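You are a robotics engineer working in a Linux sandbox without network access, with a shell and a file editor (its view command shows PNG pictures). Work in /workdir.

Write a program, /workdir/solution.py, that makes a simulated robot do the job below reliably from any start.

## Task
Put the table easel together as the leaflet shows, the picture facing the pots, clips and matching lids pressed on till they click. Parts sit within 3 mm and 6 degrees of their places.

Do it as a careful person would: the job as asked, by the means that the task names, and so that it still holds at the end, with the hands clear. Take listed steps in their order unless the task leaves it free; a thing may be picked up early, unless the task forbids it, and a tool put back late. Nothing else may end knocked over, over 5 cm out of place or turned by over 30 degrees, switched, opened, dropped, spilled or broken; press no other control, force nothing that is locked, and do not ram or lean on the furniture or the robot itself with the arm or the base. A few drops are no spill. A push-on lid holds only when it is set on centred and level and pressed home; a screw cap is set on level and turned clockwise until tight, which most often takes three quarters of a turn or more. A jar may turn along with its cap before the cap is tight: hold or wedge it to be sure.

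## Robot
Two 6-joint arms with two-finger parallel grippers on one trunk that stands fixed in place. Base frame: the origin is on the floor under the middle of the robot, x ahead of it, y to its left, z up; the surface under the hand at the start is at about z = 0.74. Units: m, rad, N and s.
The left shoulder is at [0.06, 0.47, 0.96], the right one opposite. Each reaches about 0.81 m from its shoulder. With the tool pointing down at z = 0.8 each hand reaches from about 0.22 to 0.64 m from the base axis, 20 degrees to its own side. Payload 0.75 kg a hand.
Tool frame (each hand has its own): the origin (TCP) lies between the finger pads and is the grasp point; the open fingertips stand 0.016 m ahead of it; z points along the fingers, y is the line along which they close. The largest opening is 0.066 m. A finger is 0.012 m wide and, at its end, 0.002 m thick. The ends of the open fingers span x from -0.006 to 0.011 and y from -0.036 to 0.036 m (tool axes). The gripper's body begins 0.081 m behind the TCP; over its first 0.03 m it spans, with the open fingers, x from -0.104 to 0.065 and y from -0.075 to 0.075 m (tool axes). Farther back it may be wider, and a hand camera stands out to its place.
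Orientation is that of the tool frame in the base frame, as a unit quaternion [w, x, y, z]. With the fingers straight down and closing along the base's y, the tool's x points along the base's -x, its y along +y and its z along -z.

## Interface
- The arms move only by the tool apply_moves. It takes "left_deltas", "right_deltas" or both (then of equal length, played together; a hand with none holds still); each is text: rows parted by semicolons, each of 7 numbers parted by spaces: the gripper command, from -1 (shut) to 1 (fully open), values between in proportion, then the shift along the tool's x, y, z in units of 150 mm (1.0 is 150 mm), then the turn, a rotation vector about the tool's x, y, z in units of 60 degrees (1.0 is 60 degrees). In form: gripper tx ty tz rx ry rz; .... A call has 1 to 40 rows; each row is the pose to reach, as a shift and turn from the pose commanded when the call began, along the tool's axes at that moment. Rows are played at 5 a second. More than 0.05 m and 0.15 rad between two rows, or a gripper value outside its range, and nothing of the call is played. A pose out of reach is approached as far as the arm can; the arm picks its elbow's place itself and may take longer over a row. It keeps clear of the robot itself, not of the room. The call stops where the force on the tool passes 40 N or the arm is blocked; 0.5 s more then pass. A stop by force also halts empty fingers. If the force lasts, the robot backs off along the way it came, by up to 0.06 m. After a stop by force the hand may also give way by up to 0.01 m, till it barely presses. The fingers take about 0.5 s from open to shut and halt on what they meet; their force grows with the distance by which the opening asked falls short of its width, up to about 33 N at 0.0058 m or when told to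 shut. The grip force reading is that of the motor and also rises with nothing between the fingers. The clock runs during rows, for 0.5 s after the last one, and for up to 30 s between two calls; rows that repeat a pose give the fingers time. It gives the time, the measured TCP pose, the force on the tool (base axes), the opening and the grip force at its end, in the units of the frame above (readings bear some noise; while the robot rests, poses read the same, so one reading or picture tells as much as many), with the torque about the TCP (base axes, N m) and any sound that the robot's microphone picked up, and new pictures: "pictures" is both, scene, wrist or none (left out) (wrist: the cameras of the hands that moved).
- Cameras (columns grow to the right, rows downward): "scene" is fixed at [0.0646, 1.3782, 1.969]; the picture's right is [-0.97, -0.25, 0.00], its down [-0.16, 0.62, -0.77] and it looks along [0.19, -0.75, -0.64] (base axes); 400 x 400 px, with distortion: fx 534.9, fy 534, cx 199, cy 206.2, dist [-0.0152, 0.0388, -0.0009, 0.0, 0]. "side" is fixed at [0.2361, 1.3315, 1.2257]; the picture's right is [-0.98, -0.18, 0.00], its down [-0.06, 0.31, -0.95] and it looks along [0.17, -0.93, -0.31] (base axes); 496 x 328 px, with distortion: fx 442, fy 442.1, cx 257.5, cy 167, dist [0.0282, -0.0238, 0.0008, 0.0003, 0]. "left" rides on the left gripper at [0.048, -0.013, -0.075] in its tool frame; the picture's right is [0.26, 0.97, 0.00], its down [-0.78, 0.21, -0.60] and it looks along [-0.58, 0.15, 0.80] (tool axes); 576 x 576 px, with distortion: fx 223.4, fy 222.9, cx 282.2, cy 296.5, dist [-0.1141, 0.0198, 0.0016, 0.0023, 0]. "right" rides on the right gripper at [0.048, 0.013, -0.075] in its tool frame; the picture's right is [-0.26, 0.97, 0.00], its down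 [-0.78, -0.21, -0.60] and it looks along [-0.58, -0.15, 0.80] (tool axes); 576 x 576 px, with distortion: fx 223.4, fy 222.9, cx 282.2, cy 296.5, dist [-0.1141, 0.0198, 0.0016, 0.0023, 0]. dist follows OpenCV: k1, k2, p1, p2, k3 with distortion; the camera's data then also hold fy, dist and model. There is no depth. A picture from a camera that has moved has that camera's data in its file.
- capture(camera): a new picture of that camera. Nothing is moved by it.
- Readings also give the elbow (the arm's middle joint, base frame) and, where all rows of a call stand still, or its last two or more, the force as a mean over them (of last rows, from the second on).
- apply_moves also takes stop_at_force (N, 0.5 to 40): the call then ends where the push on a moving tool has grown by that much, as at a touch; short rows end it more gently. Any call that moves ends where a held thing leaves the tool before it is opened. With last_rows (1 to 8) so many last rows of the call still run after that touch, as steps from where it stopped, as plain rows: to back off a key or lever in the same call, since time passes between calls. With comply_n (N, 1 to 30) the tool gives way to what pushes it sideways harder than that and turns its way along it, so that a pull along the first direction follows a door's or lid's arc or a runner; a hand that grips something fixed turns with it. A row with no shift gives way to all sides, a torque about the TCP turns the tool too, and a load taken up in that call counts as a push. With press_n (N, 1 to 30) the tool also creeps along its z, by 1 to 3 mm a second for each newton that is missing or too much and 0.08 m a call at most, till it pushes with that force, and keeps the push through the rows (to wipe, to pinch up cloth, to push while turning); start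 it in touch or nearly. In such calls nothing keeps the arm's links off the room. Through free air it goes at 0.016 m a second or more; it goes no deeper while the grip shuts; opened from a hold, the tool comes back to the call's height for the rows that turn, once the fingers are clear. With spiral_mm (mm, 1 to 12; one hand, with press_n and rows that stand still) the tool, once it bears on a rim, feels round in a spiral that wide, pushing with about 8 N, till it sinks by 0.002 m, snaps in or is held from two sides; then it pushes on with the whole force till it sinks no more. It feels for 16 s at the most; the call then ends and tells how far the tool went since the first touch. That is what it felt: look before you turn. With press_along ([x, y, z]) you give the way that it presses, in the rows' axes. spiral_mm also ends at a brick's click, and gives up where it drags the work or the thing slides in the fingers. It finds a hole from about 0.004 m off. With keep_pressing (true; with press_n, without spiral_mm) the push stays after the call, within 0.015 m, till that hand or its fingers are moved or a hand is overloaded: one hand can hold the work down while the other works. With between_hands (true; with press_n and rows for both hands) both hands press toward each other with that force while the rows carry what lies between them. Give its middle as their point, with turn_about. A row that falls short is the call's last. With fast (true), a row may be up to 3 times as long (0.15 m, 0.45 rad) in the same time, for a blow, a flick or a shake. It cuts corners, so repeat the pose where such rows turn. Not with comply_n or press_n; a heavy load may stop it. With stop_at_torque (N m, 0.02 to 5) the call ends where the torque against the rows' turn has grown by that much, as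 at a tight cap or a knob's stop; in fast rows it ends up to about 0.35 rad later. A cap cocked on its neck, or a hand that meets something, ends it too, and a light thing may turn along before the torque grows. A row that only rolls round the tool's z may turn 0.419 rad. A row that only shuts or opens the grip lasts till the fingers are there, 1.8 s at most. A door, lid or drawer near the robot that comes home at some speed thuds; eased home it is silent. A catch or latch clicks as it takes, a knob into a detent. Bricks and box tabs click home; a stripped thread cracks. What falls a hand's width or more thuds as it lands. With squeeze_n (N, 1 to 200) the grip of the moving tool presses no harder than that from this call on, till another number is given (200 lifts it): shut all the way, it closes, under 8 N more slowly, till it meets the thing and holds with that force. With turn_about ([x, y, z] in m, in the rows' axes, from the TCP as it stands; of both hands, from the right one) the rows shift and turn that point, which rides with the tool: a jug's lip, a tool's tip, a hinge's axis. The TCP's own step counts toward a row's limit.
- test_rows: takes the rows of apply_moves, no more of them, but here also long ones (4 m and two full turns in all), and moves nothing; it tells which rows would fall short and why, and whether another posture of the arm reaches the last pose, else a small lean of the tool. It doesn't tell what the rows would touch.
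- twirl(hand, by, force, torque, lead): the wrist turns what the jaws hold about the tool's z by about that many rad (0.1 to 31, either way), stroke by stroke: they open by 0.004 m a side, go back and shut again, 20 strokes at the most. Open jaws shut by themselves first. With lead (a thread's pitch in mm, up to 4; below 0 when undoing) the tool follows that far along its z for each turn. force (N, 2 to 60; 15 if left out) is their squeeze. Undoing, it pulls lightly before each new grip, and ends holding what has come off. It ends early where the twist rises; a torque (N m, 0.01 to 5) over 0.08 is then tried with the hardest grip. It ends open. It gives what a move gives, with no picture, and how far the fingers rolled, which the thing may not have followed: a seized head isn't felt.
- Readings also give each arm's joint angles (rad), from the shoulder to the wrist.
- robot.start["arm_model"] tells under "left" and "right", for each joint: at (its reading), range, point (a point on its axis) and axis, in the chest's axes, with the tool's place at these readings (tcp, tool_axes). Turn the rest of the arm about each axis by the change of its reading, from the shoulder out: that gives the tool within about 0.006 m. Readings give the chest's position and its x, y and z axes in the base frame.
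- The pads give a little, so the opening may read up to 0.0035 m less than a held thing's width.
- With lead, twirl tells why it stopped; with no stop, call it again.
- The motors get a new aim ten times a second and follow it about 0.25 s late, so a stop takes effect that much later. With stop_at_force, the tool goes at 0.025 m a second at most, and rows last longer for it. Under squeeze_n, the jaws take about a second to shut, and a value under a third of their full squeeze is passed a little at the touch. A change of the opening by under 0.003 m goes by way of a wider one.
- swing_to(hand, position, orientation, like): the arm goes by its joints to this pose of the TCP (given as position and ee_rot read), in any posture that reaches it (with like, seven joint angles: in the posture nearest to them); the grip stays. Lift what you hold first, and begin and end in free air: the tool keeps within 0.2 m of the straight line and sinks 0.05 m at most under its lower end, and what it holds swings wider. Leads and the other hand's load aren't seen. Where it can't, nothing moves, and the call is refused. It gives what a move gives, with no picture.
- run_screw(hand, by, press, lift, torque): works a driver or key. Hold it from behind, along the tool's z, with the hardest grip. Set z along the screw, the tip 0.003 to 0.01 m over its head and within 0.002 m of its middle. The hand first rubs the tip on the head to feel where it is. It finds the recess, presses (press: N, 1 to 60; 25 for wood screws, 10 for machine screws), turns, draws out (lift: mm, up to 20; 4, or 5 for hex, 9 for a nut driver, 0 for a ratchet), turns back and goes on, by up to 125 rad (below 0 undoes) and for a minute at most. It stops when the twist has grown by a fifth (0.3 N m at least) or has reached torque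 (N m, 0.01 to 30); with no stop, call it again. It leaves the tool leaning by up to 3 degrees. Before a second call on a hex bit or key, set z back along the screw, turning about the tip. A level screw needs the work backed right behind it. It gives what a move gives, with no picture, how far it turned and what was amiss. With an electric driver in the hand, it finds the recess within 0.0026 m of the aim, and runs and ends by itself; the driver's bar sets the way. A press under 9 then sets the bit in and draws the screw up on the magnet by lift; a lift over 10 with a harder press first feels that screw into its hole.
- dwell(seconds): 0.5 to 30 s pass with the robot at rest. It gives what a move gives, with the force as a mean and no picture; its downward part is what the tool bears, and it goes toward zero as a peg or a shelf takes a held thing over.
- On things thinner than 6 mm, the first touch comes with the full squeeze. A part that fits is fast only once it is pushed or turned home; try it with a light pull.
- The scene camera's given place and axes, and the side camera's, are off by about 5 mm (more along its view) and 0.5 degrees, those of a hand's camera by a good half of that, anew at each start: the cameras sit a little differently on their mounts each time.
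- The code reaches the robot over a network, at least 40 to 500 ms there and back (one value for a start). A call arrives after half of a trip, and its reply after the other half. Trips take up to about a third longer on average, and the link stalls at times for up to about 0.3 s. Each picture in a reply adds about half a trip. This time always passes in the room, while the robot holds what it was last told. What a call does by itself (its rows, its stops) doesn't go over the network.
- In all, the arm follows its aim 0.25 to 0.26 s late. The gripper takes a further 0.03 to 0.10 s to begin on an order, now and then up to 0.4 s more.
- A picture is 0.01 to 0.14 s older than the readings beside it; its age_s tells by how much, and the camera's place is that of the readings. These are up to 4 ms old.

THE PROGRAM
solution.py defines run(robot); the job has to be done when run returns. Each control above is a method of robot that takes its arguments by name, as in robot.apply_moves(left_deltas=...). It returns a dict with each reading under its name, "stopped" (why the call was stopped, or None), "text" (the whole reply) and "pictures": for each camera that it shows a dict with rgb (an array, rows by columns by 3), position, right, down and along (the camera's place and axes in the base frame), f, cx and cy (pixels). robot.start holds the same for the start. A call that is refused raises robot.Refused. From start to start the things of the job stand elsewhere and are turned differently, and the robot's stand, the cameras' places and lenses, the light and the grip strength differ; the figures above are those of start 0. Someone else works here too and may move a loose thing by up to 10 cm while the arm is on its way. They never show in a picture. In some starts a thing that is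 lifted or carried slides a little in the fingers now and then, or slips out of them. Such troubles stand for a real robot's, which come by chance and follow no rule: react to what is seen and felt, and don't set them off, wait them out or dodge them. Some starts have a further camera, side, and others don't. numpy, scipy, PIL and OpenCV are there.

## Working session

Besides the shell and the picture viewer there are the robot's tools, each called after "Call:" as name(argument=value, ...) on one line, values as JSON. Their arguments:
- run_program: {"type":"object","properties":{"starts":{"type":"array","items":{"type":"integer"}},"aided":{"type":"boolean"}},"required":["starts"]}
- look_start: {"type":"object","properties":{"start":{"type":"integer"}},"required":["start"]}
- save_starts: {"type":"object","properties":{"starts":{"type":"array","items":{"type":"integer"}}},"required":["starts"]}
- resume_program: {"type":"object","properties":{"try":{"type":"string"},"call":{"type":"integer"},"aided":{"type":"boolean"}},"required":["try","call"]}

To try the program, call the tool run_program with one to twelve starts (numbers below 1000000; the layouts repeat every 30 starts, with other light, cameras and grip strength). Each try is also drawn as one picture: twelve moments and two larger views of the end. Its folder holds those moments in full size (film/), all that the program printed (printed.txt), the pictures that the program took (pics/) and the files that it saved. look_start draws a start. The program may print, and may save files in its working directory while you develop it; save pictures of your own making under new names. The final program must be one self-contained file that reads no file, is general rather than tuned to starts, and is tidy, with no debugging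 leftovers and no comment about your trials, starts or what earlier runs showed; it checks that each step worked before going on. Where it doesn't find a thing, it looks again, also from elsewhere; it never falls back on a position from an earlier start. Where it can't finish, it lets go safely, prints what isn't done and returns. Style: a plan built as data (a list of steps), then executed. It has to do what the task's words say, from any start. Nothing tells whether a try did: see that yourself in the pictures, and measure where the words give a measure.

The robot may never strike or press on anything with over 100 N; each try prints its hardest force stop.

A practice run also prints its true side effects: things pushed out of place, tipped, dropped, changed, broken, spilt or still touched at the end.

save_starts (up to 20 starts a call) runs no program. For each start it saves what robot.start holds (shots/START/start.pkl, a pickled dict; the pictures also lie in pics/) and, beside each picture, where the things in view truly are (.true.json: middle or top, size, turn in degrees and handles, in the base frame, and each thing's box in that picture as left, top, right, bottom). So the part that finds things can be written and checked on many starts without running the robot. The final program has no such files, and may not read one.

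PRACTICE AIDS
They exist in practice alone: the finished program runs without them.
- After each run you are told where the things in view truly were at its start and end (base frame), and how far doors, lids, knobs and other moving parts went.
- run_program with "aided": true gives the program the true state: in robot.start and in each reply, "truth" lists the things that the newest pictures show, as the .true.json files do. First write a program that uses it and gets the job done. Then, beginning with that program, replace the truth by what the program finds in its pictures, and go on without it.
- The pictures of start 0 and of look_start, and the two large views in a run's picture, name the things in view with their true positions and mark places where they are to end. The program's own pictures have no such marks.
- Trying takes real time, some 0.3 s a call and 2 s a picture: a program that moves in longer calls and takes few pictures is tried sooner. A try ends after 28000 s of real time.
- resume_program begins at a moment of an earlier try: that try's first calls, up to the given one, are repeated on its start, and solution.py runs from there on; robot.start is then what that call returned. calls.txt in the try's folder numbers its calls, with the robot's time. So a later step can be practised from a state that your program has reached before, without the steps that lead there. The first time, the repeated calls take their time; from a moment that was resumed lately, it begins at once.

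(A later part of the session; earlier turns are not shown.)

```bash
cd /workdir; cat src/g_arm.py src/h_room.py
```

```text
# ---------------------------------------------------------------- an arm

STIFFNESS = np.array([200, 265, 227, 140, 100, 30])  # of the joints (N m per rad)
CALIBRATION_SPREAD = np.r_[np.array([1, 0.7, 0.7, 2.5, 2.5, 2.5]) * DEG, 1e-6, 0.02, 0.02, 0.03, 0.03, 1e-6,
                           spread([6, 6, 3], 0.2), spread(0.5, 0.3)]


class Arm(Chain):
    """An arm with its calibration. Poses are true ones, as far as the calibration knows."""

    def __init__(self, robot, name):
        super().__init__(1 if name == 'left' else -1)
        self.robot, self.name, self.partner = robot, name, None
        self.calibration = np.zeros(len(CALIBRATION_SPREAD))
        self.trim = np.eye(4)  # what the last pictures added to the calibration, good for poses nearby
        self.drift = np.zeros(6)  # by how much the last moves missed their goal
        self.opening, self.load, self.grip, self.blue, self.sure, self.clicks = OPEN, None, None, TABLE_BLUE, False, 0
        self.note(robot.start)
        self.command = self.tool(self.q)
        self.given_mount = self.mount = inv(self.tool(self.q)) @ self.given_camera(robot.start['pictures'][name])

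    @staticmethod
    def given_camera(picture):
        return frame(picture['position'], picture['right'], picture['down'], picture['along'])

    def note(self, reply):
        self.q = self.joints(pose(reply[self.name + '_position'], Rotation.from_quat(np.roll(reply[self.name + '_ee_rot'], -1)).as_rotvec()))
        self.width = reply[self.name + '_width']
        self.force = np.array(reply[self.name + '_ft_force'])  # DEV
        self.clicks += any(sound in line for line in reply['text'].splitlines() if line.startswith('heard') for sound in ('snap', 'click'))
        return reply

    def bent(self, q, calibration):
        return q + calibration[:6] + calibration[6:12] * self.levers(q)

    def stand(self, calibration):
        return self.trim @ pose(self.shoulder) @ pose(calibration[12:15], calibration[15:18]) @ pose(-self.shoulder)

    def true(self, q, calibration=None):
        calibration = self.calibration if calibration is None else calibration
        return self.stand(calibration) @ self.tool(self.bent(q, calibration))

    def camera(self, q, calibration=None):
        calibration = self.calibration if calibration is None else calibration
        return self.true(q, calibration) @ pose(calibration[18:21], calibration[21:]) @ self.mount

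    @property
    def T(self):
        return self.true(self.q)

    def solve(self, T):
        """The readings at which the tool is truly at T."""
        bent = self.joints(inv(self.stand(self.calibration)) @ T)
        q = bent - self.calibration[:6]
        return q + bent - self.bent(q, self.calibration)

    def ease(self, T):
        """How far within reach and the joints' limits poses are (m; negative beyond), and their joint angles."""
        q = self.solve(T)
        limits = np.minimum(q - LOWEST, HIGHEST - q).min(-1)
        stretch = np.maximum(self.stretch(self.tool(q)), self.stretch(inv(self.stand(self.calibration)) @ T))
        return np.minimum(np.maximum(REACH - stretch, (UTMOST_REACH - stretch) / 5), limits * 0.1), q

    def balls(self, q, width=None):
        """Centres and radii of balls that fill the gripper and the forearm."""
        hand = hand_balls(self.width if width is None else width)
        _, forearm, _, tool = self.links(self.bent(q, self.calibration))
        stand = self.stand(self.calibration)
        centres = [apply(stand @ tool, hand[..., :3]), apply(stand @ forearm, np.outer([0, 0.07, 0.13, 0.19, 0.25], Z))]
        return np.concatenate(centres, -2), np.r_[hand.reshape(-1, *hand.shape[-2:])[0, :, 3], np.full(5, 0.042)]

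    def swing(self, q):
        """Goes to joint angles in free air; unlike rows, this does not depend on the pose last commanded."""
        q = q - self.rest_offset(q, 0)
        T = self.tool(q)
        self.note(self.robot.swing_to(hand=self.name, position=T[:3, 3].tolist(), like=np.insert(q, 2, 0).tolist(),
                                      orientation=np.roll(Rotation.from_matrix(T[:3, :3]).as_quat(), 1).tolist()))
        self.command, self.sure = T, True

    def settle(self):
        """In free air, makes sure again of the pose last commanded."""
        if not self.sure:
            self.swing(self.q)

    def play(self, commands, **options):
        """Plays commanded tool poses as rows. Returns why it was stopped, if it was."""
        for first in range(0, len(commands), 40):
            chunk = commands[first:first + 40]
            steps = twist_to(np.eye(4), inv(self.command) @ chunk) / np.repeat([0.15, np.pi / 3], 3)
            rows = ';'.join(' '.join('%.6f' % value for value in [2 * self.opening / OPEN - 1, *step]) for step in steps)
            reply = self.note(self.robot.apply_moves(**{self.name + '_deltas': rows}, **options))
            self.command = chunk[-1]
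            if reply['stopped']:
                self.partner.note(reply)
                for arm in (self, self.partner):
                    arm.command, arm.sure = arm.tool(arm.q), False
                return reply['stopped']

    def follow(self, path, tendency=0, lead=0):
        """Goes through joint angles, commanding ahead of each by what the joints will trail."""
        steps = np.diff(np.vstack([self.q, path]), axis=0) * min(len(path), 4) + tendency
        aims = path + lead - self.rest_offset(path, np.clip(steps / 0.003, -1, 1))
        commands, last = [], self.q + (self.joints(self.command) - self.q + np.pi) % (2 * np.pi) - np.pi
        for aim in aims:
            distance, angle = apart(self.tool(last), self.tool(aim))
            commands.extend(np.linspace(last, aim, int(max(distance / 0.047, angle / 0.145)) + 2)[1:])
            last = aim
        return self.play(self.tool(np.array(commands)))

    def between(self, start, end, step=0.04):
        """Joint angles evenly from start (left out) to end, with the tool moving about a step each time."""
        poses = self.tool(np.linspace(start, end, 9))
        distance, angle = apart(poses[:-1], poses[1:])
        return np.linspace(start, end, int(max(8 * distance.max(), 2.5 * angle.max(), 0.2 * abs(end - start).max()) / step) + 2)[1:]

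    def line(self, T, step=0.02):
        """Moves the tool straight to a pose."""
        twist = twist_to(self.T, T)
        count = int(max(norm(twist[:3]), norm(twist[3:]) * 0.2) / step) + 1
        return self.follow(self.solve(nudge(self.T, np.outer(np.arange(1, count + 1) / count, twist))))

    def close_in(self, T, step=0.008):
        """Like `line`, for moves that go on in one direction: each makes up for what the earlier ones missed by."""
        stopped = self.line(nudge(T, -self.drift), step)
        self.drift = np.clip(self.drift + 0.4 * twist_to(T, self.T), -spread(5, 1), spread(5, 1))
        return stopped

    def press(self, poses, way, forces):
        """Goes through poses at which something may be in the way, pushing along a direction with a force (N) at each.

        The command leads by what that force bends each joint, so that the tool does not push sideways as well."""
        poses = nudge(np.array(poses), -self.drift)
        path = self.solve(poses)
        pinch = lambda q: apply(self.true(q), PINCH[None])[..., 0, :]
        levers = (pinch(path[-1] + 1e-6 * np.eye(6)) - pinch(path[-1])) @ way * 1e6
        return self.follow(path, self.solve(shifted(poses, way * 0.003)) - path, np.outer(forces, levers / STIFFNESS))

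    def fingers(self, opening, **options):
        self.opening = min(opening, OPEN)
        return self.play(self.tool(self.q - self.rest_offset(self.q, 0))[None], **options)

    def look(self, other):
        picture = self.robot.capture(camera=self.name)['pictures'][self.name]
        self.q = self.joints(self.given_camera(picture) @ inv(self.given_mount))
        view = View(picture)
        view.arm, view.q, view.hands = self, self.q, [(arm, arm.q, arm.width) for arm in (self, other)]
        return self.place(view)

    def place(self, view):
        """Gives a picture of this arm's its pose as now calibrated, and masks out this hand, the trunk and the other arm."""
        view.T, view.blue, view.free[:] = self.camera(view.q), self.blue, 1
        view.free[int(0.84 * view.size[1]):] = 0
        for (arm, q, width), sign in itertools.product(view.hands, (-1, 1)):
            for part in finger(sign, width):
                view.hide(apply(arm.true(q), part))
        for x, y in itertools.product((0, 60, 120), range(-600, 600, 60)):
            view.hide(np.insert(rectangle(x, x + 60, y, y + 60), 2, 842, axis=1) * MM)
        other, q, width = view.hands[1]
        centres, radii = other.balls(q, width)
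        view.hide_balls(centres[radii > 0], radii[radii > 0])
        return view

    def find_blue(self, views):
        """Learns how this camera shows the table: as the bluer half of what lies in the middle."""
        rgb = np.vstack([view.colours(GRID[40:120:2, 50:270:2])[0] for view in views]).astype(float)
        blueness = (rgb[:, 2] - rgb[:, 0]) / (rgb.sum(1) + 30)
        self.blue = np.median(rgb[blueness >= np.median(blueness)], 0)

    def find_camera(self, views):
        """Corrects the camera's place on the hand from where its pictures show the open fingertips."""
        shifts = []
        for view in views:
            bare = copy.copy(view)
            bare.T, bare.free = self.mount, np.ones_like(view.free)
            tips = match([bare], [(FINGERTIPS, np.eye(4))], spread(3.5, 0.01))
            shifts.append(Sighting(bare, FINGERTIPS, tips, spread(3.5, 0.01)).T[:3, 3])
        self.mount = shifted(self.mount, -np.median(shifts, 0))


# ---------------------------------------------------------------- moving among the things

MARGIN = 0.022  # kept from all things while travelling
BACK = 0.06  # how far from a thing the hand begins to reach for it


def aimed(place, heading, lean, roll):
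    """A tool pose that leans from straight down toward a heading (degrees)."""
    return pose(place) @ spin(Z, heading * DEG) @ spin(Y, np.pi - lean * DEG) @ spin(Z, roll * DEG)


class Route:
    """The search for a free way of one arm: a tree of joint angles grows from either end until the two meet."""
    WEIGHTS = np.array([0.5, 0.5, 0.4, 0.25, 0.3, 0.25])

    def __init__(self, room, arm, goal):
        self.room, self.arm, self.ends, self.solids = room, arm, np.array([arm.q, goal]), room.solids(arm.load)
        self.tools, self.space, self.caution = arm.true(self.ends), room.space(arm, self.ends, self.solids), 1

    def free(self, q):
        """Whether joint angles leave the margin, which narrows toward ends that lie in tight places, and keep a pot upright."""
        arm = self.arm
        away = norm(arm.true(q)[:, None, :3, 3] - self.tools[:, :3, 3], axis=2)
        needed = (self.space - np.maximum(0.15 * self.space, MM) + 0.2 * self.caution ** 2 * away).min(1)
        free = self.room.space(arm, q, self.solids) >= np.minimum(MARGIN * (1 + self.caution) / 2, needed)
        if arm.load and arm.load.kind in POTS.values():
            tilts = np.arccos((arm.true(np.vstack([self.ends, q])) @ arm.load.relative)[:, 2, 2].clip(-1, 1))
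            free &= tilts[2:] < tilts[:2].max() + 20 * DEG
        return free

    def advance(self, starts, targets):
        """How far the arm gets from each start toward its target."""
        legs = [np.vstack([start, self.arm.between(start, target, 0.012)]) for start, target in zip(starts, targets)]
        free = np.split(self.free(np.vstack(legs)), np.cumsum([len(leg) for leg in legs])[:-1])
        return np.array([leg[np.argmin([*each[1:], False])] for leg, each in zip(legs, free)])

    def grow(self, tree, targets):
        """Adds branches toward some targets to a tree (a list of ways from its root) and returns them."""
        stems = [tree[k] for k in cdist(targets * self.WEIGHTS, [way[-1] * self.WEIGHTS for way in tree]).argmin(1)]
        branches = [[*stem, tip] for stem, tip in zip(stems, self.advance([stem[-1] for stem in stems], targets))]
        tree += [way for way in branches if (way[-1] != way[-2]).any()]
        return branches

    def targets(self, tree, count=60):
        """Joint angles drawn by chance, above the tree's tips and above the straight way."""
        tips = np.array([tree[k][-1] for k in RANDOM.integers(len(tree), size=count)])
        share, size = RANDOM.uniform(-1, 1, (count, 1)).clip(0), RANDOM.uniform(0.2, 1, (count, 1))
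        tools = self.arm.true(tips + share * (self.ends.sum(0) - tree[0][0] - tips))
        scatter = RANDOM.normal(size=(count, 6)) * spread(35, 12) + np.pad(Z * 0.1 - tools[:, :3, 2] * 0.04, ((0, 0), (0, 3)))
        ease, q = self.arm.ease(nudge(tools, scatter * size * (1 + share)))
        return np.vstack([self.ends.sum(0) - tree[0][0], q[ease > 0][:12]])

    def shorten(self, way):
        kept = [0]
        while kept[-1] < len(way) - 1:
            later = way[kept[-1] + 1:]
            reached = (self.advance([way[kept[-1]]] * len(later), later) == later).all(1)
            kept.append(kept[-1] + 1 + np.flatnonzero(reached).max(initial=0))
        return way[kept]

    def find(self):
        """Joint angles to pass through, or None."""
        if (self.advance(self.ends[:1], self.ends[1:]) == self.ends[1]).all():
            return self.ends
        trees, found = [[[end]] for end in self.ends], []
        for turn, self.caution in enumerate(np.linspace(1.3, 0, 40).clip(0, 1)):
            own, other = trees[turn % 2], trees[1 - turn % 2]
            branches = self.grow(own, self.targets(own))
            for way, back in zip(branches, self.grow(other, np.array([way[-1] for way in branches]))):
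                if (way[-1] == back[-1]).all():
                    found.append(np.array(way + back[-2::-1])[::1 - 2 * (turn % 2)])
            if found:
                length = lambda way: norm(np.diff(way, axis=0) * self.WEIGHTS, axis=1).sum()
                return min(map(self.shorten, sorted(found, key=length)[:2]), key=length)


class Room:
    """The two arms and the things on the table, and ways for an arm to get about without touching any."""

    def __init__(self, robot):
        self.robot, self.arms, self.things = robot, [Arm(robot, 'right'), Arm(robot, 'left')], []
        self.unknown = []  # solids that fill places where there may be something
        self.arms[0].partner, self.arms[1].partner = self.arms[::-1]

    def all(self, *kinds):
        return [thing for thing in self.things if thing.kind in kinds]

    def solids(self, *without):
        return [TABLE_TOP, *TRUNK, *self.unknown, *[solid for thing in self.things if thing not in without for solid in thing.boxes()]]

    def space(self, arm, q, solids, width=None):
        """For joint angles, how far the arm and its load stay from the solids and from the other arm."""
        centres, radii = arm.balls(q, width)
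        others, other_radii = arm.partner.balls(arm.partner.q)
        if arm.load:
            centres = np.concatenate([centres, apply(arm.true(q) @ arm.load.relative, arm.load.kind.skin)], 1)
            radii = np.r_[radii, np.zeros(len(arm.load.kind.skin))]
        least = clearance(centres, radii, solids)
        near = norm(centres - others.mean(0), axis=2).min(1) < 0.45
        gaps = cdist(centres[near, ::2].reshape(-1, 3), others[::2]) - other_radii[::2]
        least[near] = np.minimum(least[near], (gaps.min(1).reshape(-1, len(radii[::2])) - radii[::2]).min(1, initial=1) - 0.02)
        return least

    def route(self, arm, goal):
        return Route(self, arm, goal).find()

    def travel(self, arm, goal, nodes=None, short=0):
        """Goes to joint angles by a free way, or until the tool is so far short of them."""
        arm.trim, arm.drift = np.eye(4), np.zeros(6)
        arm.settle()
        nodes = self.route(arm, goal) if nodes is None else nodes
        if nodes is None:
            raise Trouble(f'the {arm.name} arm finds no free way')
        path = np.vstack([np.vstack([arm.between(start, end), end]) for start, end in zip(nodes, nodes[1:])])[:-1]
        path = path[:max(1, (apart(arm.tool(path), arm.tool(goal))[0] >= short).sum())]
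        stopped = arm.follow(path)
        if stopped or abs(arm.q - path[-1]).max() > 0.1:
            raise Trouble(f'the {arm.name} arm was held up' + (f': {stopped}' if stopped else ''))
        if apart(arm.T, arm.true(path[-1]))[0] > 0.011:
            print('  resync', arm.q - path[-1])  # DEV
            arm.swing(path[-1])

    def back_off(self, arm):
        """Draws the hand straight back and up, as far as that brings it nearer to nothing."""
        ways = np.array([-arm.T[:3, 2] * back * (not arm.load) + Z * up for back in (0.09, 0.06, 0.03, 0) for up in (0.08, 0.04, 0.02, 0)])
        solids = self.solids(arm.load)
        least = min(self.space(arm, arm.q[None], solids)[0], MARGIN) - MM
        for way in ways[np.argsort(-norm(ways, axis=1))][:-1]:
            ease, q = arm.ease(shifted(arm.T, np.outer(np.linspace(0.15, 1, 8), way)))
            if ease.min() > -0.005 and self.space(arm, q, solids).min() > least:
                return arm.follow(q)

    def viewpoints(self, arm, points, ranges, without=(), liking=lambda directions: 0):
        """Joint angles from which the arm's camera shows these points well, best first."""
        middle = points.mean(0)
        azimuth, elevation, distance = [a.ravel() for a in np.meshgrid(np.arange(0, 360, 15) * DEG, np.arange(15, 90, 14) * DEG, ranges)]
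        sights = spin(Z, azimuth) @ spin(Y, np.pi / 2 + elevation)
        eyes = middle - sights[:, :3, 2] * distance[:, None]
        cameras = shifted(sights, eyes)[:, None] @ spin(Z, np.arange(0, 360, 20) * DEG) @ spin(X, -28 * DEG)
        ease, q = arm.ease(cameras @ inv(arm.mount))
        usable = np.nonzero(ease > 0.005)
        space = np.full(ease.shape, -1.0)
        space[usable] = self.space(arm, q[usable], self.solids(arm.load), OPEN)
        merits = np.where(space > MARGIN, np.minimum(space, 0.035) * 5 + np.minimum(ease, 0.03) * 3 - 0.06 * abs(q - arm.q).max(-1), -9)
        centres, radii = arm.partner.balls(arm.partner.q)
        found = []
        for k in np.flatnonzero(merits.max(1) > -9):
            rays = points - eyes[k]
            along = np.clip((centres - eyes[k]) @ rays.T / dot(rays, rays), 0, 1)
            hidden = (norm(centres[:, None] - eyes[k] - along[..., None] * rays, axis=2) < radii[:, None] + 3 * MM).any(0)
            hidden |= distances(eyes[k] + np.multiply.outer(np.linspace(0, 1, 20), rays), TRUNK[0]).min(0) < 0.012
            for shape, T in blockers_of(thing for thing in self.things if thing not in without):
                local = apply(inv(T), np.vstack([eyes[k], points]))
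                hidden |= shape.hides(local[0], local[1:])
            merit = merits[k].max() + 1.5 * (1 - hidden.mean()) - 0.5 * np.log(distance[k]) + liking(-sights[k, :3, 2])
            found.append((merit, k, q[k, merits[k].argmax()]))
        return [q for *_, q in sorted(found, reverse=True)]

    def visit(self, arm, choices):
        """Goes to the first of some joint angles that can be got to; False if none can."""
        for q in choices[:4]:
            nodes = self.route(arm, q)
            if nodes is not None:
                self.travel(arm, q, nodes)
                return True
        return False

    def holds(self, arm, kind, T, rise, solids, grips=slice(None), askew=False):
        """How much room and reach (m; none if negative) each grip leaves for a thing at T, under each of its variants.

        The hand comes or goes open along its fingers, and shut along `rise`."""
        count = len(kind.variants if askew else kind.symmetries)
        tools = (T @ kind.variants[:count])[:, None] @ kind.grips[grips]
        ease, q = arm.ease(np.array([tools, tools @ pose(-Z * BACK / 2), tools @ pose(-Z * BACK), shifted(tools, rise)]))
        merits = np.minimum(ease.min(0) / 2, 0.012)
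        merits[len(kind.symmetries):, kind.widths[grips] > 0.01] = -1
        own = [] if kind is BASE else Thing(kind, T).boxes()
        for k in range(4):
            usable = np.nonzero(merits > 0)
            if len(usable[0]):
                centres, radii = arm.balls(q[k][usable], kind.widths[grips][usable[1]] + kind.gapes[usable[0]])
                space = np.minimum(clearance(centres, radii, solids, 0.015), 3 * clearance(centres, radii, own[:9 * (k < 3)], 0.005))
                merits[usable] = np.minimum(merits[usable], space - MM)
        return merits
```

```bash
cd /workdir; cat src/j_plan.py src/k_relay.py
```

```text
# ---------------------------------------------------------------- the leaflet's steps

@dataclass(eq=False)
class Step:
    """One part to be fitted. Poses are in the base's frame, points in the part's."""
    name: str
    kind: Kind
    place: np.ndarray  # where the part ends
    depth: float  # how far it goes in, along its own z
    joints: list  # the points at which it meets what bears it (mm)
    force: float  # the most that it takes to press it home (N)
    on: tuple = ()  # the steps whose parts bear it; the base if none
    entry: np.ndarray = None  # where it is set down, if it then settles into its place by itself
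    hook: float = 0  # if it has no chamfer to guide it: where along its x the edge lies that is slid in first
    clicks: bool = False
    part: Thing = None  # once it is in
    done: bool = False

    def __post_init__(self):
        self.entry = self.place if self.entry is None else self.entry
        self.joints = np.array(self.joints) * MM
        self.failed_holds, self.refits = [], 0

    def home(self):
        """The place, turned the same way round as the part."""
        homes = self.place @ self.kind.symmetries
        return homes[apart(homes, self.part.relative)[1].argmin()]

    def error(self):
        """The twist from the part's place to where it is."""
        return twist_to(self.home(), self.part.relative) * [1, 1, 1, 1, 1, not self.kind.round]

    def within(self, distance, angle):
        """Whether the part's middle is within so many mm and degrees of its place."""
        error = self.error()
        middle = np.cross(error[3:], self.place[:3, :3] @ self.kind.shape.middle) + error[:3]
        return norm(middle) < distance * MM and norm(error[3:]) < angle * DEG

    def undo(self):
        """Counts the part as loose again, and returns it."""
        part, self.part, self.done = self.part, None, False
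        part.ride(None)
        return part

    def give(self):
        """The motion by which the place follows the one part that bears it."""
        return nudge(self.on[0].place, self.on[0].error()) @ inv(self.on[0].place) if len(self.on) == 1 else np.eye(4)


def at(x, y, z, lean=0):
    return pose(np.array([x, y, z]) * MM, -X * lean * DEG)


def leaflet_steps(wells):
    """The plan, for wells whose rings have these colours."""
    sides = [Step(f'{hand} side', SIDE, at(x, 28.9, 7), 0.013, [(0, -13, 0), (0, 40, 0)], 6, hook=0.0045)
             for hand, x in (('left', -90), ('right', 90))]
    ends = [(-90, 0, 0), (90, 0, 0)]
    rails = [Step('top rail', RAIL, at(0, 59.35, 137.8), 0.022, ends, 5, on=sides),
             Step('lower rail', RAIL, at(0, -13.65, 21.7), 0.021, ends, 0, on=sides, entry=at(0, -12, 23, -7))]
    picture = Step('picture', PICTURE, at(0, -0.6, 44.6, 15), 0.012, ends, 0, on=sides, entry=at(0, -1.8, 44.2, 7))
    clips = [Step(f'{hand} clip', CLIP, picture.place @ at(x, 0, 127), 0.021, [(-15, 0, 0), (15, 0, 0)], 20, on=[picture], clicks=True)
             for hand, x in (('left', -60.15), ('right', 60.15))]
    pots = [Step(f'{colour} pot', POTS[colour], at(x, -67.5, 6), 0.014, [(0, 0, 0)], 0, hook=0.019) for colour, x in wells.items()]
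    lids = [Step(f'{colour} lid', LIDS[colour], pot.place @ at(0, 0, 36.3), 0.008, [(0, 0, 0)], 20, on=[pot], hook=-0.0185, clicks=True)
            for colour, pot in zip(wells, pots)]
    return [*sides, *rails, picture, *clips, *pots, *lids]


def way_out(thing):
    """How a thing is lifted clear of whatever it stands in."""
    return Z * (0.04 if thing.kind in (SIDE, PICTURE, RAIL) else 0.03)


def way_in(step, T):
    """From a part's place to where it hovers."""
    return T[:3, 2] * (step.depth + HOVER)


HOVER = 0.016


# ---------------------------------------------------------------- where the base should stand

class Sites:
    """Poses of the base on a lattice, with the ways between them and how well each suits the steps to come."""

    def __init__(self, scene, steps):
        self.scene, self.steps, base = scene, [step for step in steps if step.part is None], scene.base.T
        near = lambda here, low, high: here + 0.02 * np.arange(min(0, int((low - here) / 0.02)), max(0, int((high - here) / 0.02)) + 1)
        x, y, turn = np.meshgrid(near(base[0, 3], 0.3, 0.66), near(base[1, 3], -0.22, 0.22), np.arange(36) * 10 * DEG, indexing='ij')
        self.shape = x.shape
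        self.poses = pose(np.c_[x.ravel(), y.ravel(), np.full(x.size, TABLE)], np.outer(turn + yaw_of(base), Z))
        self.here = np.argmin(np.add(*apart(self.poses, base)))
        self.loose = [thing for thing in scene.things if thing.carrier is None and thing.kind not in (BASE, SIDE, PICTURE, *FIXTURES)
                      and thing not in scene.stubborn]
        gaps = np.array([self.gap(thing) for thing in self.loose]).reshape(-1, x.size)
        self.crowded = gaps < np.minimum(0.012, gaps[:, [self.here]] - MM)
        fixed = [self.gap(thing) for thing in scene.things if thing.carrier is None and thing not in [scene.base, *self.loose]]
        corners = apply(self.poses, np.insert(rectangle(-110, 110, -85, 85), 2, 0, axis=1) * MM)
        self.room = np.where(scene.on_table(corners).all(1), np.min(fixed, 0, initial=0.05), -1)
        self.costs, self.previous = self.ways()

    def gap(self, thing):
        points = apply(thing.T, thing.kind.skin if thing.kind is not LEAFLET else thing.kind.skin[thing.kind.skin[:, 2] < 0.1])
        points = np.unique(np.round(points * [1, 1, 0] / 0.004), axis=0) * 0.004 + Z * (TABLE + 0.01)
        return np.concatenate([distances(apply(inv(poses), points), (BASE.boxes[0][0], BASE.boxes[0][1] + Z, 0)).min(1)
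                               for poses in np.array_split(self.poses, 12)])

    def spare_reach(self, arm, tools):
        """For each pose of the base, by how much the arm reaches the handiest of some tool poses in the base's frame."""
        wrists = np.unique(np.round(apply(tools, -Z[None] * HAND).reshape(-1, 3) / 0.012), axis=0) * 0.012
        return REACH - cdist(apply(inv(self.poses), arm.shoulder[None])[:, 0], wrists).min(1, initial=9)

    def ways(self):
        """What it costs to slide the base to each pose, in moves, and from where it comes."""
        grips = BASE.grips[BASE.fitting | all(thing.carrier is not self.scene.base for thing in self.scene.things)]
        held = np.max([self.spare_reach(arm, grips) for arm in self.scene.arms if not arm.load], 0) > 0.02
        usable = (self.room > min(0.012, self.room[self.here] - MM)) & held
        usable[self.here] = True
        number, crowded, edges = np.arange(len(self.poses)).reshape(self.shape), self.crowded, []
        for move in set(itertools.product((-1, 0, 1), repeat=3)) - {(0, 0, 0)}:
            inner = tuple(slice(max(0, -step), size - max(0, step)) for step, size in zip(move[:2], self.shape))
            start, end = number[inner].ravel(), np.roll(number, np.negative(move), (0, 1, 2))[inner].ravel()
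            start, end = start[usable[start] & usable[end]], end[usable[start] & usable[end]]
            cost = norm(np.multiply(move, (0.04, 0.04, 0.05))) * (1 + 2 * np.exp(-self.room[end] / 0.015))
            edges.append((cost + 0.5 * (crowded[:, end] & ~crowded[:, start]).sum(0) + 0.5 * (start == self.here), start, end))
        cost, start, end = (np.concatenate(column) for column in zip(*edges))
        return dijkstra(csr_matrix((cost, (start, end)), (number.size,) * 2), indices=self.here, return_predecessors=True)

    def built(self, base, count):
        """The solids of the easel, standing at a pose, when so many of the steps to come are done."""
        done = [(thing.kind, thing.relative) for thing in self.scene.things if thing.carrier is self.scene.base]
        parts = [(BASE, np.eye(4)), *done, *[(step.kind, step.place) for step in self.steps[:count]]]
        return [solid for kind, T in parts for solid in Thing(kind, base @ T).boxes()]

    def best(self):
        """The way, as poses, to where the base suits the steps best for the least trouble, and the things that lie in it."""
        scene, costs = self.scene, self.costs.copy()
        fixtures = [TABLE_TOP, *TRUNK, *[solid for thing in scene.all(*FIXTURES) for solid in thing.boxes()]]
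        takes = {(arm, kind): np.any([scene.holds(arm, kind, thing.T, way_out(thing), fixtures, kind.fitting).max(0) > 0
                                      for thing in scene.all(kind) if thing.carrier is None], 0)
                 for arm in scene.arms for kind in {step.kind for step in self.steps}}
        for count, step in enumerate(self.steps):
            kind = step.kind
            tools = (step.entry @ kind.symmetries[::1 + kind.round])[:, None] @ kind.grips[kind.fitting]
            hands = hand_balls(np.broadcast_to(kind.widths[kind.fitting] + 2 * PLAY, tools.shape[:2]).ravel())
            solids = self.built(np.eye(4), count) + [box(-900, 900, -900, 900, -99, 0)]
            roomy = clearance(apply(tools.reshape(-1, 4, 4), hands[..., :3]), hands[0, :, 3], solids).reshape(tools.shape[:2]) > 0.004
            tools = shifted(tools, way_in(step, step.entry))
            strain = lambda arm, grips: 3 * np.exp(np.minimum(-self.spare_reach(arm, tools[roomy & grips]) / 0.012, 5))
            detour = 4 if kind in (SIDE, PICTURE) else 0.8
            costs += np.min([[strain(arm, takes[arm, kind]), strain(arm, True) + detour] for arm in scene.arms], (0, 1))
        for thing in scene.stubborn & set(scene.things):
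            toward = min((arm.shoulder - thing.middle for arm in scene.arms), key=norm)
            reaching = thing.middle + np.outer(np.linspace(0, 0.4, 6), toward)
            costs += 8 * (cdist(self.poses[:, :2, 3], reaching[:, :2]).min(1) < 0.2) * (thing.carrier is None)
        tried = []
        for _ in range(8):
            site = costs.argmin()
            if costs[site] == np.inf:
                break
            penalty = self.awkwardness(self.poses[site], takes)
            tried.append((costs[site] + penalty, site))
            costs[np.add(*np.multiply(apart(self.poses, self.poses[site]), [[1], [0.12]])) < 0.03] = np.inf
            if min(tried)[0] < costs.min() + 0.2:
                break
        way = [min(tried)[1]]
        self.total = min(tried)[0], len(tried)  # DEV
        while way[0] != self.here:
            way.insert(0, self.previous[way[0]])
        return self.poses[way], [thing for thing, crowded in zip(self.loose, self.crowded)
                                 if crowded[way].any() or self.cut_off(thing, self.poses[way[-1]])]

    def around(self, count, *without):
        """The solids of what still stands on the table at a step, apart from the easel."""
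        kinds = [*FIXTURES, *[step.kind for step in self.steps[count:]]]
        things = [thing for thing in self.scene.all(*kinds) if thing.carrier is None and thing not in without]
        return [TABLE_TOP, *TRUNK, *[solid for thing in things for solid in thing.boxes()]]

    def cut_off(self, thing, base):
        """Whether the easel, built at a pose, will be in the way of taking a thing when its turn has come."""
        count = max(count * (step.kind is thing.kind) for count, step in enumerate(self.steps))
        merit = lambda solids: max(self.scene.holds(arm, thing.kind, thing.T, way_out(thing), solids, askew=True).max() for arm in self.scene.arms)
        if norm(thing.middle - base[:3, 3]) > 0.4:
            return False
        least = merit(self.around(count, thing) + self.built(base, count))
        return least < 0.003 and least < 0.7 * merit(self.around(count, thing))

    def awkwardness(self, base, takes):
        """What a close look at the arms' postures and at what stands around adds to a pose's cost."""
        scene, total = self.scene, 0
        for count, step in enumerate(self.steps):
            if not step.kind.round:
                solids = self.built(base, count) + self.around(count + 1, *self.loose)
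                T = base @ step.entry
                merits = {arm: scene.holds(arm, step.kind, T, way_in(step, T), solids, step.kind.fitting).max(0) for arm in scene.arms}
                direct = max(merits[arm][takes[arm, step.kind]].max(initial=-1) for arm in scene.arms)
                anyhow = max(merits[arm].max() for arm in scene.arms)
                total += 20 if anyhow <= 0 else (4 if step.kind in (SIDE, PICTURE) else 0.5) if direct <= 0 else np.exp(-direct / 0.002)
        return total


# ---------------------------------------------------------------- choosing arm and grip

OUTLINE = np.array([(3, 0, 5, 10), (2, 0, -20, 24), (0, 0, -52, 36), (0, -48, -92, 32), (0, 48, -92, 32), (0, 0, -110, 42), (0, 0, -160, 42),
                    (50, 0, -93, 28), (-82, 0, -113, 32)]) * MM  # a few balls round the gripper


@dataclass(eq=False)
class Station:
    """A pose at which a thing is taken or left, with what each hold costs there and under which variant."""
    T: np.ndarray
    costs: np.ndarray
    variants: np.ndarray
    aloft: bool = False


class Relay:
    """Finds the cheapest chain of holds that brings a thing to a goal. A hold is an arm with one of the kind's grips.

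    From one hold to the next, the thing is set on the table or handed over in the air."""

    def __init__(self, hands, kind, whim=0):
        self.hands, self.kind = hands, kind
        self.holds = list(itertools.product(hands.arms, range(len(kind.grips))))
        pinches = apply(kind.grips, PINCH[None])[:, 0] - kind.shape.middle
        effort = 12 * norm(pinches[:, :2], axis=1) + 6 * pinches[:, 2] + 0.6 * kind.grips[:, 2, 2]
        self.efforts = 1 + np.tile(effort - effort.min(), 2) + whim * RANDOM.random(len(self.holds))

    def station(self, solids, T, rise, askew=False, aloft=False):
        merits = np.hstack([self.hands.holds(arm, self.kind, T, rise, solids, askew=askew) for arm in self.hands.arms])
        in_slot = self.kind is RAIL and T[2, 3] > TABLE + 0.008  # where tilting it would lever at the slot
        tilts = np.arccos(self.kind.variants[:len(merits), 2, 2].clip(-1, 1)) * (5 if in_slot else 1)
        costs = np.where(merits > 0, 1.5 * np.exp(-merits.clip(0) / 0.004) + 2 * np.exp(-merits.clip(0) / 0.0008), np.inf) + 5 * tilts[:, None]
        return Station(T, costs.min(0), costs.argmin(0), aloft)

    def start(self, thing):
        if thing.carrier is None:
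            return self.station(self.hands.solids(thing), thing.T, way_out(thing), askew=True)
        held = np.array([hold == (thing.carrier, thing.carrier.grip) for hold in self.holds])
        return Station(thing.T, np.where(held, 0, np.inf), held * 0)

    def on_table(self, thing, count, shun=()):
        """Stations at free places, drawn by chance."""
        poses = pose(RANDOM.uniform((0.22, -0.55, TABLE), (0.64, 0.55, TABLE), (1500, 3)), np.outer(RANDOM.uniform(0, 2 * np.pi, 1500), Z))
        points, solids = apply(poses, self.kind.skin), [*self.hands.solids(thing), *shun]
        room = clearance(points, 0, solids[1:], 0.045)
        merits = room - 0.06 * apart(poses, thing.T)[0] + 0.03 * RANDOM.random(len(poses))
        usable = np.flatnonzero((room > 0.015) & self.hands.on_table(points).all(1))
        return [self.station(solids, poses[k], way_out(thing)) for k in usable[np.argsort(-merits[usable])[:count]]]

    def in_air(self, thing, count):
        poses = pose(RANDOM.uniform((0.3, -0.1, 0.95), (0.5, 0.1, 1.15), (count, 3)), Rotation.random(count, RANDOM).as_rotvec())
        poses = poses @ pose(-self.kind.shape.middle)
        solids = self.hands.solids(thing)
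        return [self.station(solids, T, Z * 0, aloft=True) for T in poses[clearance(apply(poses, self.kind.skin), 0, solids) > 0.03]]

    def clash(self, station, first, second):
        """Which of these holds cannot be had at once: those of one arm, and those whose hands would meet."""
        kind, count = self.kind, len(self.kind.grips)
        centres = [apply(kind.variants[station.variants[holds]] @ kind.grips[holds % count], OUTLINE[:, :3]) for holds in (first, second)]
        gaps = norm(centres[0][:, None, :, None] - centres[1][:, None], axis=-1) - OUTLINE[:, 3] - OUTLINE[:, 3:]
        return (gaps.min((2, 3)) < 0.025) | (first[:, None] // count == second // count)

    def chain(self, start, goals, stations):
        """The cost of the best chain, its first hold, and the station to which that leads with the hold that follows."""
        costs = np.array([goal.costs for goal in goals]) + self.efforts
        costs, sequels = costs.min(0), [(goals[k], None) for k in costs.argmin(0)]
        for _ in range(3):
            remaining = costs.copy()
            for station in stations:
                first, second = np.flatnonzero(station.costs < np.inf), np.flatnonzero(station.costs + remaining < np.inf)
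                if len(second):
                    onward = np.tile((station.costs + remaining)[second], (len(first), 1))
                    if station.aloft:
                        onward = np.where(self.clash(station, first, second), np.inf, onward + 1)
                    for hold, cost, then in zip(first, (station.costs + self.efforts)[first] + onward.min(1), second[onward.argmin(1)]):
                        if cost < costs[hold]:
                            costs[hold], sequels[hold] = cost, (station, then)
        hold = (start.costs + costs).argmin()
        return (start.costs + costs)[hold], hold, *sequels[hold]

    def plan(self, things, goals):
        """The first leg of the best way for one of the things to one of the goals."""
        starts, stations = [self.start(thing) for thing in things], [[] for _ in things]
        for patience in (3.5, 5, 6.5, 8, 10, np.inf):
            chains = [self.chain(start, goals, own) for start, own in zip(starts, stations)]
            best = np.argmin([cost - 3 * (start.T[2, 2] < 0.5) for start, (cost, *_) in zip(starts, chains)])
            cost, hold, station, then = chains[best]
            if cost < patience:
                T = station.T @ self.kind.symmetries[station.variants[hold]]
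                taker = (self.holds[then][1], abs(station.variants[then] - station.variants[hold])) if station.aloft else None
                return Leg(things[best], *self.holds[hold], starts[best].variants[hold], T, then is None, taker)
            for thing, start, own in zip(things, starts, stations):
                if start.costs.min() < np.inf and min(goal.costs.min() for goal in goals) < np.inf:
                    own += self.on_table(thing, 12) if self.kind not in (SIDE, PICTURE) else []
                    own += self.in_air(thing, 20) if self.kind in (SIDE, PICTURE, RAIL) and patience > 4 else []
        raise Stuck(things[RANDOM.integers(len(things))])


class Stuck(Trouble):
    """As things stand, there is no way to move a thing."""

    def __init__(self, thing):
        super().__init__(f'no hand can bring the {thing.kind.name} there')
        self.thing = thing


@dataclass
class Leg:
    """One carry: the thing, the hold and variant by which it is taken, and the pose to which it is brought."""
    thing: Thing
    arm: Arm
    grip: int
    variant: int
    T: np.ndarray
    last: bool
    taker: tuple  # the grip and variant by which the other hand takes the thing over, if it does
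```

```bash
cd /workdir; cat src/k_hand.py src/k_insert.py
```

```text
# ---------------------------------------------------------------- taking and leaving things

IN_HAND = spread([2.5, 0.5, 2.5], [1, 3, 1])  # how unsure a held thing's pose is, about the pinch and in the tool's axes


class Lost(Trouble):
    """A thing is not where it was thought to be."""

    def __init__(self, thing, how):
        super().__init__(f'the {thing.kind.name} {how}')
        self.thing = thing


class Hands(Scene):
    """Taking things, seeing how they lie in the hand, and setting them down."""

    def approach(self, arm, T, short=0):
        """Brings the tool to a pose, or to so far short of it; the other arm makes way if it has to."""
        arm.trim = np.eye(4)
        (ease, goal), other = arm.ease(T), arm.partner
        if ease < -0.01:
            raise Trouble(f'the {arm.name} arm does not reach that far')
        crowded = not other.load and self.space(arm, arm.between(arm.q, goal), []).min() < 0.035
        nodes = None if crowded else self.route(arm, goal)
        if nodes is None and not other.load:
            self.park(other)
        self.travel(arm, goal, nodes, short)

    def grasp(self, arm, thing, number, variant=0):
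        """Takes hold of a thing by one of its kind's grips, looking at it on the way."""
        kind = thing.kind
        grip, width = kind.variants[variant] @ kind.grips[number], kind.widths[number]
        arm.opening = min(width + kind.gapes[variant], OPEN)
        self.approach(arm, thing.T @ grip @ pose(-Z * BACK))
        standoff = arm.T
        try:
            for back, sd in ((BACK / 2, spread(5, 2.5)), (0, spread(2, 1))):
                planned = thing.T @ grip
                if not self.confirm(thing, [self.look(arm)], sd):
                    raise Lost(thing, 'is not in its place')
                if apart(planned, thing.T @ grip)[0] > 0.012:
                    raise Trouble(f'the {kind.name} has shifted')
                arm.close_in(thing.T @ grip @ pose(-Z * back), 0.012)
            arm.fingers(0)
            print('  width', arm.width)  # DEV
            if not -0.0045 < arm.width - width < 0.003:
                arm.fingers(max(arm.width, width) + 2 * PLAY)
                raise Lost(thing, 'is not between the fingers')
        except Trouble:
            arm.line(standoff, 0.015)
            raise
        at_pinch = pose(-PINCH) @ inv(arm.T) @ thing.T @ grip @ pose(PINCH)
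        thing.carrier, arm.load, arm.grip = arm, thing, number
        between_pads = nudge(np.eye(4), twist_to(np.eye(4), at_pinch) * [1, 0, 1, 0, 1, 0])
        thing.relative = pose(PINCH) @ between_pads @ pose(-PINCH) @ inv(kind.grips[number])

    def check_grip(self, arm):
        thing = arm.load
        if thing and arm.width < thing.kind.widths[arm.grip] - 0.004:
            thing.ride(None)
            arm.load = None
            raise Lost(thing, 'has slipped out')

    def inspect(self, arm):
        """Sees how the held thing lies between the fingers."""
        self.check_grip(arm)
        thing, view, fits = arm.load, self.look(arm), []
        for slack in (1, 3, 6):
            T = match([view], [(thing.kind, thing.T)], IN_HAND * slack ** np.array([1, 0, 1, 0.4, 1, 0.4]), (), arm.T @ pose(PINCH)) @ thing.T
            fits.append(Sighting(view, thing.kind, T, spread(0.5, 0.5)))
            if fits[-1].quality > 0.75:
                break
        best = max(fits, key=lambda sighting: sighting.quality)
        if best.quality > 0.55:
            thing.T = best.T

    def lift(self, arm, by):
        arm.line(shifted(arm.T, by), 0.012)
        self.check_grip(arm)

    def carry(self, arm, T):
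        """Brings the held thing to a pose, allowing for how it has shifted in the hand on the way."""
        self.approach(arm, T @ inv(arm.load.relative), 0.05)
        self.inspect(arm)
        self.approach(arm, T @ inv(arm.load.relative))
        self.check_grip(arm)

    def set_down(self, arm, T):
        """Sets the held thing on the table."""
        thing = arm.load
        self.carry(arm, shifted(T, way_out(thing)))
        arm.close_in(shifted(T, Z * 0.012) @ inv(thing.relative))
        arm.press(shifted(T, np.outer([0.007, 0.003, 0, -0.003], Z)) @ inv(thing.relative), -Z, [0, 0.5, 1, 2])
        self.release(arm)
        thing.T = T
        if not self.confirm(thing, [self.look(arm)], spread(5, 3)):
            raise Lost(thing, 'is not where it was set down')

    def hand_over(self, arm, T, number, variant):
        """Holds the thing out at a pose, for the other hand to take by a grip."""
        self.carry(arm, T)
        self.grasp(arm.partner, arm.load, number, variant)
        self.open_hand(arm)

    def release(self, arm, carrier=None):
        arm.load.ride(carrier)
        self.open_hand(arm)

    def open_hand(self, arm):
        """Opens the fingers and draws the hand back along them."""
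        thing, arm.load = arm.load, None
        arm.fingers(thing.kind.widths[arm.grip] + 2 * PLAY)
        arm.line(arm.T @ pose(-Z * BACK), 0.015)

    def compare(self, views, bearers=(), sd=spread(3, 1)):
        """Fits the base, some parts on it, what the hands hold and the arms' trims to pictures of one moment.

        Returns how well each thing fitted, from 0 to 1."""
        fixed, held = [self.base, *bearers], [view.arm.load for view in views if view.arm.load]
        sight = lambda view, thing, T, sd: (thing, Sighting(view, thing.kind, T, sd, self.blockers(thing)))
        seen = []
        for view in views:
            motion = match([view], [(thing.kind, thing.T) for thing in fixed], sd, self.blockers(*fixed))
            seen += [sight(view, thing, motion @ thing.T, spread(1.5, 1)) for thing in fixed]
        self.reconcile(views, seen, [self.base], sd)
        before = {thing: thing.relative for thing in [*bearers, *held]}
        for thing in [*bearers, *held]:
            pivot, slack = (thing.carrier.T @ pose(PINCH), IN_HAND) if thing in held else (thing.T, SEATED)
            thing.T = match(views, [(thing.kind, thing.T)], slack, self.blockers(thing), pivot) @ thing.T
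        seen = [sight(view, thing, thing.T, spread(1, 0.7)) for view in views for thing in [*fixed, *held]]
        self.reconcile(views, seen, [*fixed, *held], sd / 3)
        quality = {thing: np.average([0] + [s.quality for t, s in seen if t is thing], weights=[3] + [s.count for t, s in seen if t is thing])
                   for thing in [*fixed, *held]}
        for thing, relative in before.items():
            thing.relative = thing.relative if quality[thing] > 0.45 else relative
        return quality

    def reconcile(self, views, seen, things, sd):
        """Moves the things and trims the arms so that they agree with the sightings."""
        arms = list({view.arm: None for view in views})
        seen = [(thing, sighting.weigh(spread(0.15, 0.05))) for thing, sighting in seen if sighting.quality > 0.45]
        pivots = [arm.T for arm in arms] + [t.carrier.T @ pose(PINCH) if t.carrier in self.arms else t.T for t in things]
        spreads = [spread(1.5, 0.4)] * len(arms)
        spreads += [sd * [1, 1, 0.01, 0.01, 0.01, 1] if t is self.base else IN_HAND if t.carrier in self.arms else SEATED for t in things]
        cameras, poses = {view: view.T for view in views}, {thing: thing.T for thing in self.things}

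        def motions(x):
            own = dict(zip([*arms, *things], np.array(pivots) @ pose(x[:, :3], x[:, 3:]) @ inv(np.array(pivots))))
            return lambda body: own.get(getattr(body, 'carrier', None), np.eye(4)) @ own.get(body, np.eye(4))

        def misfits(x):
            moved = motions(x)
            return [sighting.misfit(moved(sighting.view.arm) @ cameras[sighting.view], moved(thing) @ poses[thing]) for thing, sighting in seen]

        moved = motions(adjust(spreads, misfits))
        for arm in arms:
            arm.trim = moved(arm) @ arm.trim
        for thing in things:
            thing.T = moved(thing) @ poses[thing]
        for view in views:
            view.arm.place(view)


SEATED = spread(1, 1.5)


# ---------------------------------------------------------------- setting a part in

HOOKING = [(3, -5, 5, 0), (0, -5, 5, 1.5), (0, -3, 5, 2.5), (0, -1, 5, 2.5), (0, 1, 5, 2.5), (0, 3, 5, 2.5), (0, 5, 5, 2.5), (0, 6.5, 5, 2.5),
           (-2, 5.5, 4.5, 3), (-4, 3.5, 3, 3), (-6, 1.5, 1.5, 3), (-8, 0, 0, 3)]
LOWERING = [(1, 0, 0, 0), (-1, 0, 0, 0), (-3, 0, 0, 0), (-5, 0, 0, 0), (-7, 0, 0, 0.5), (-8, 0, 0, 1)]
# Rows of: height over the rim (mm), slide (mm), tilt (degrees) and push (N).


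class Insertion:
    """One hand sets the part that it holds into its place, while the other hand's camera watches."""

    def __init__(self, job, arm, step, entry):
        self.job, self.arm, self.observer, self.step, self.entry = job, arm, arm.partner, step, entry
        self.part, self.bearers, self.turn, self.give = arm.load, [bearer.part for bearer in step.on], np.eye(4), step.give()
        self.rows = HOOKING if step.hook else LOWERING

    @property
    def target(self):
        return self.job.base.T @ self.give @ self.entry

    def tool(self, height, slide=0, tilt=0):
        """The tool's pose with the part at a height over its place, slid (mm) and tilted (degrees) about its hooking edge."""
        edge = self.turn @ pose(X * self.step.hook)
        motion = edge @ pose((slide * MM, 0, height)) @ spin(Y, np.sign(self.step.hook) * tilt * DEG) @ inv(edge)
        return self.target @ motion @ inv(self.part.relative)

    def miss(self):
        """From where the part's joints belong to where they are."""
        return apply(inv(self.target) @ self.part.T, self.step.joints) - self.step.joints

    def height(self):
        return self.miss()[:, 2].max()

    def say(self, label, quality={}):  # DEV
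        print('    %-6s' % label, (self.miss() / MM).round(1).tolist(), (twist_to(np.eye(4), inv(self.target) @ self.part.T)[3:] / DEG).round(1), self.arm.force, np.round(list(quality.values()), 2))  # DEV

    def look(self):
        job = self.job
        for sd in (spread(3, 1), spread(8, 2.5)):
            job.check_grip(self.arm)
            quality = job.compare([job.look(self.arm), job.look(self.observer)], self.bearers, sd)
            self.say('look', quality)  # DEV
            if max(quality[thing] for thing in [job.base, *self.bearers]) > 0.6 and quality[self.part] > 0.45:
                return
            job.inspect(self.arm)
        raise Lost(job.base, f'or the {self.step.name} cannot be made out')

    def watch(self):
        """Brings the other hand's camera to where it shows the joints from another side than this hand's does."""
        joints = apply(self.target, self.step.joints + Z * (self.step.depth + 0.004))
        own = unit(self.arm.camera(self.arm.q)[:3, 3] - joints.mean(0))
        points = (joints[:, None] + RANDOM.normal(size=(12, 3)).clip(-1, 1) * [0.015, 0.015, 0.004]).reshape(-1, 3)
        ranges = np.array([0.13, 0.17, 0.22, 0.28]) + norm(np.ptp(joints, axis=0)) / 4
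        self.observer.opening = OPEN
        self.job.visit(self.observer, self.job.viewpoints(self.observer, points, ranges, [self.part], lambda sight: -0.6 * abs(sight @ own)))

    def press(self, poses, forces):
        return self.arm.press(poses, -self.target[:3, 2], forces)

    def enter(self):
        """Lowers the part from where it hovers until it is some way in. False if it has landed on the rim."""
        arm, depth = self.arm, self.step.depth
        self.look()
        self.give = self.step.give()
        arm.line(self.tool(depth + 0.014, *self.rows[0][1:3]), 0.008)
        self.say('line')  # DEV
        arm.drift = np.zeros(6)
        for height in (0.0095, 0.005):
            arm.close_in(self.tool(depth + height, *self.rows[0][1:3]))
            self.say('close')  # DEV
        self.press([self.tool(depth + height * MM, slide, tilt) for height, slide, tilt, _ in self.rows], [row[3] for row in self.rows])
        self.say('in')  # DEV
        self.look()
        return self.height() < depth - 0.0025

    def seat(self):
        """Lowers the part the rest of the way and presses, ever harder, until it is home. False if it does not get there."""
        arm, step = self.arm, self.step
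        heights = np.linspace(self.height(), 0, int(max(self.height(), 0) / 0.003) + 2)
        self.press([self.tool(height) for height in heights], np.linspace(0, 2, len(heights)))
        self.say('down')  # DEV
        for force in range(5, step.force + 1, 5):
            if arm.clicks if step.clicks else self.height() < 0.001:
                break
            self.press([self.tool(0)] * 3, [force - 2, force, force])
            self.say('push%d' % force)  # DEV
        return arm.clicks if step.clicks else self.height() < 0.004

    def leave(self):
        """Eases off and leaves the part centred."""
        job, arm, step = self.job, self.arm, self.step
        self.give[0, 3] *= step.kind.round
        for _ in range(3):
            self.press([self.tool(self.miss()[:, 2].mean())], [0])
            self.say('ease')  # DEV
            if step.kind not in (PICTURE, CLIP) or abs(self.miss()[0, 0]) < MM:
                break
        job.release(arm, job.base)
        step.part, self.part.relative = self.part, step.place @ inv(step.entry) @ self.part.relative

    def run(self):
        job, arm, step = self.job, self.arm, self.step
        job.carry(arm, self.tool(step.depth + HOVER) @ self.part.relative)
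        self.watch()
        job.ck('hover')  # DEV
        arm.clicks = 0
        for _ in range(4):
            if self.enter() and self.seat():
                return self.leave()
            job.lift(arm, self.target[:3, 2] * (step.depth + HOVER - self.height()))
            self.turn = self.turn @ spin(Z, np.pi)
        step.failed_holds.append((arm, arm.grip))
        raise Trouble(f'the {step.name} does not go in')
```

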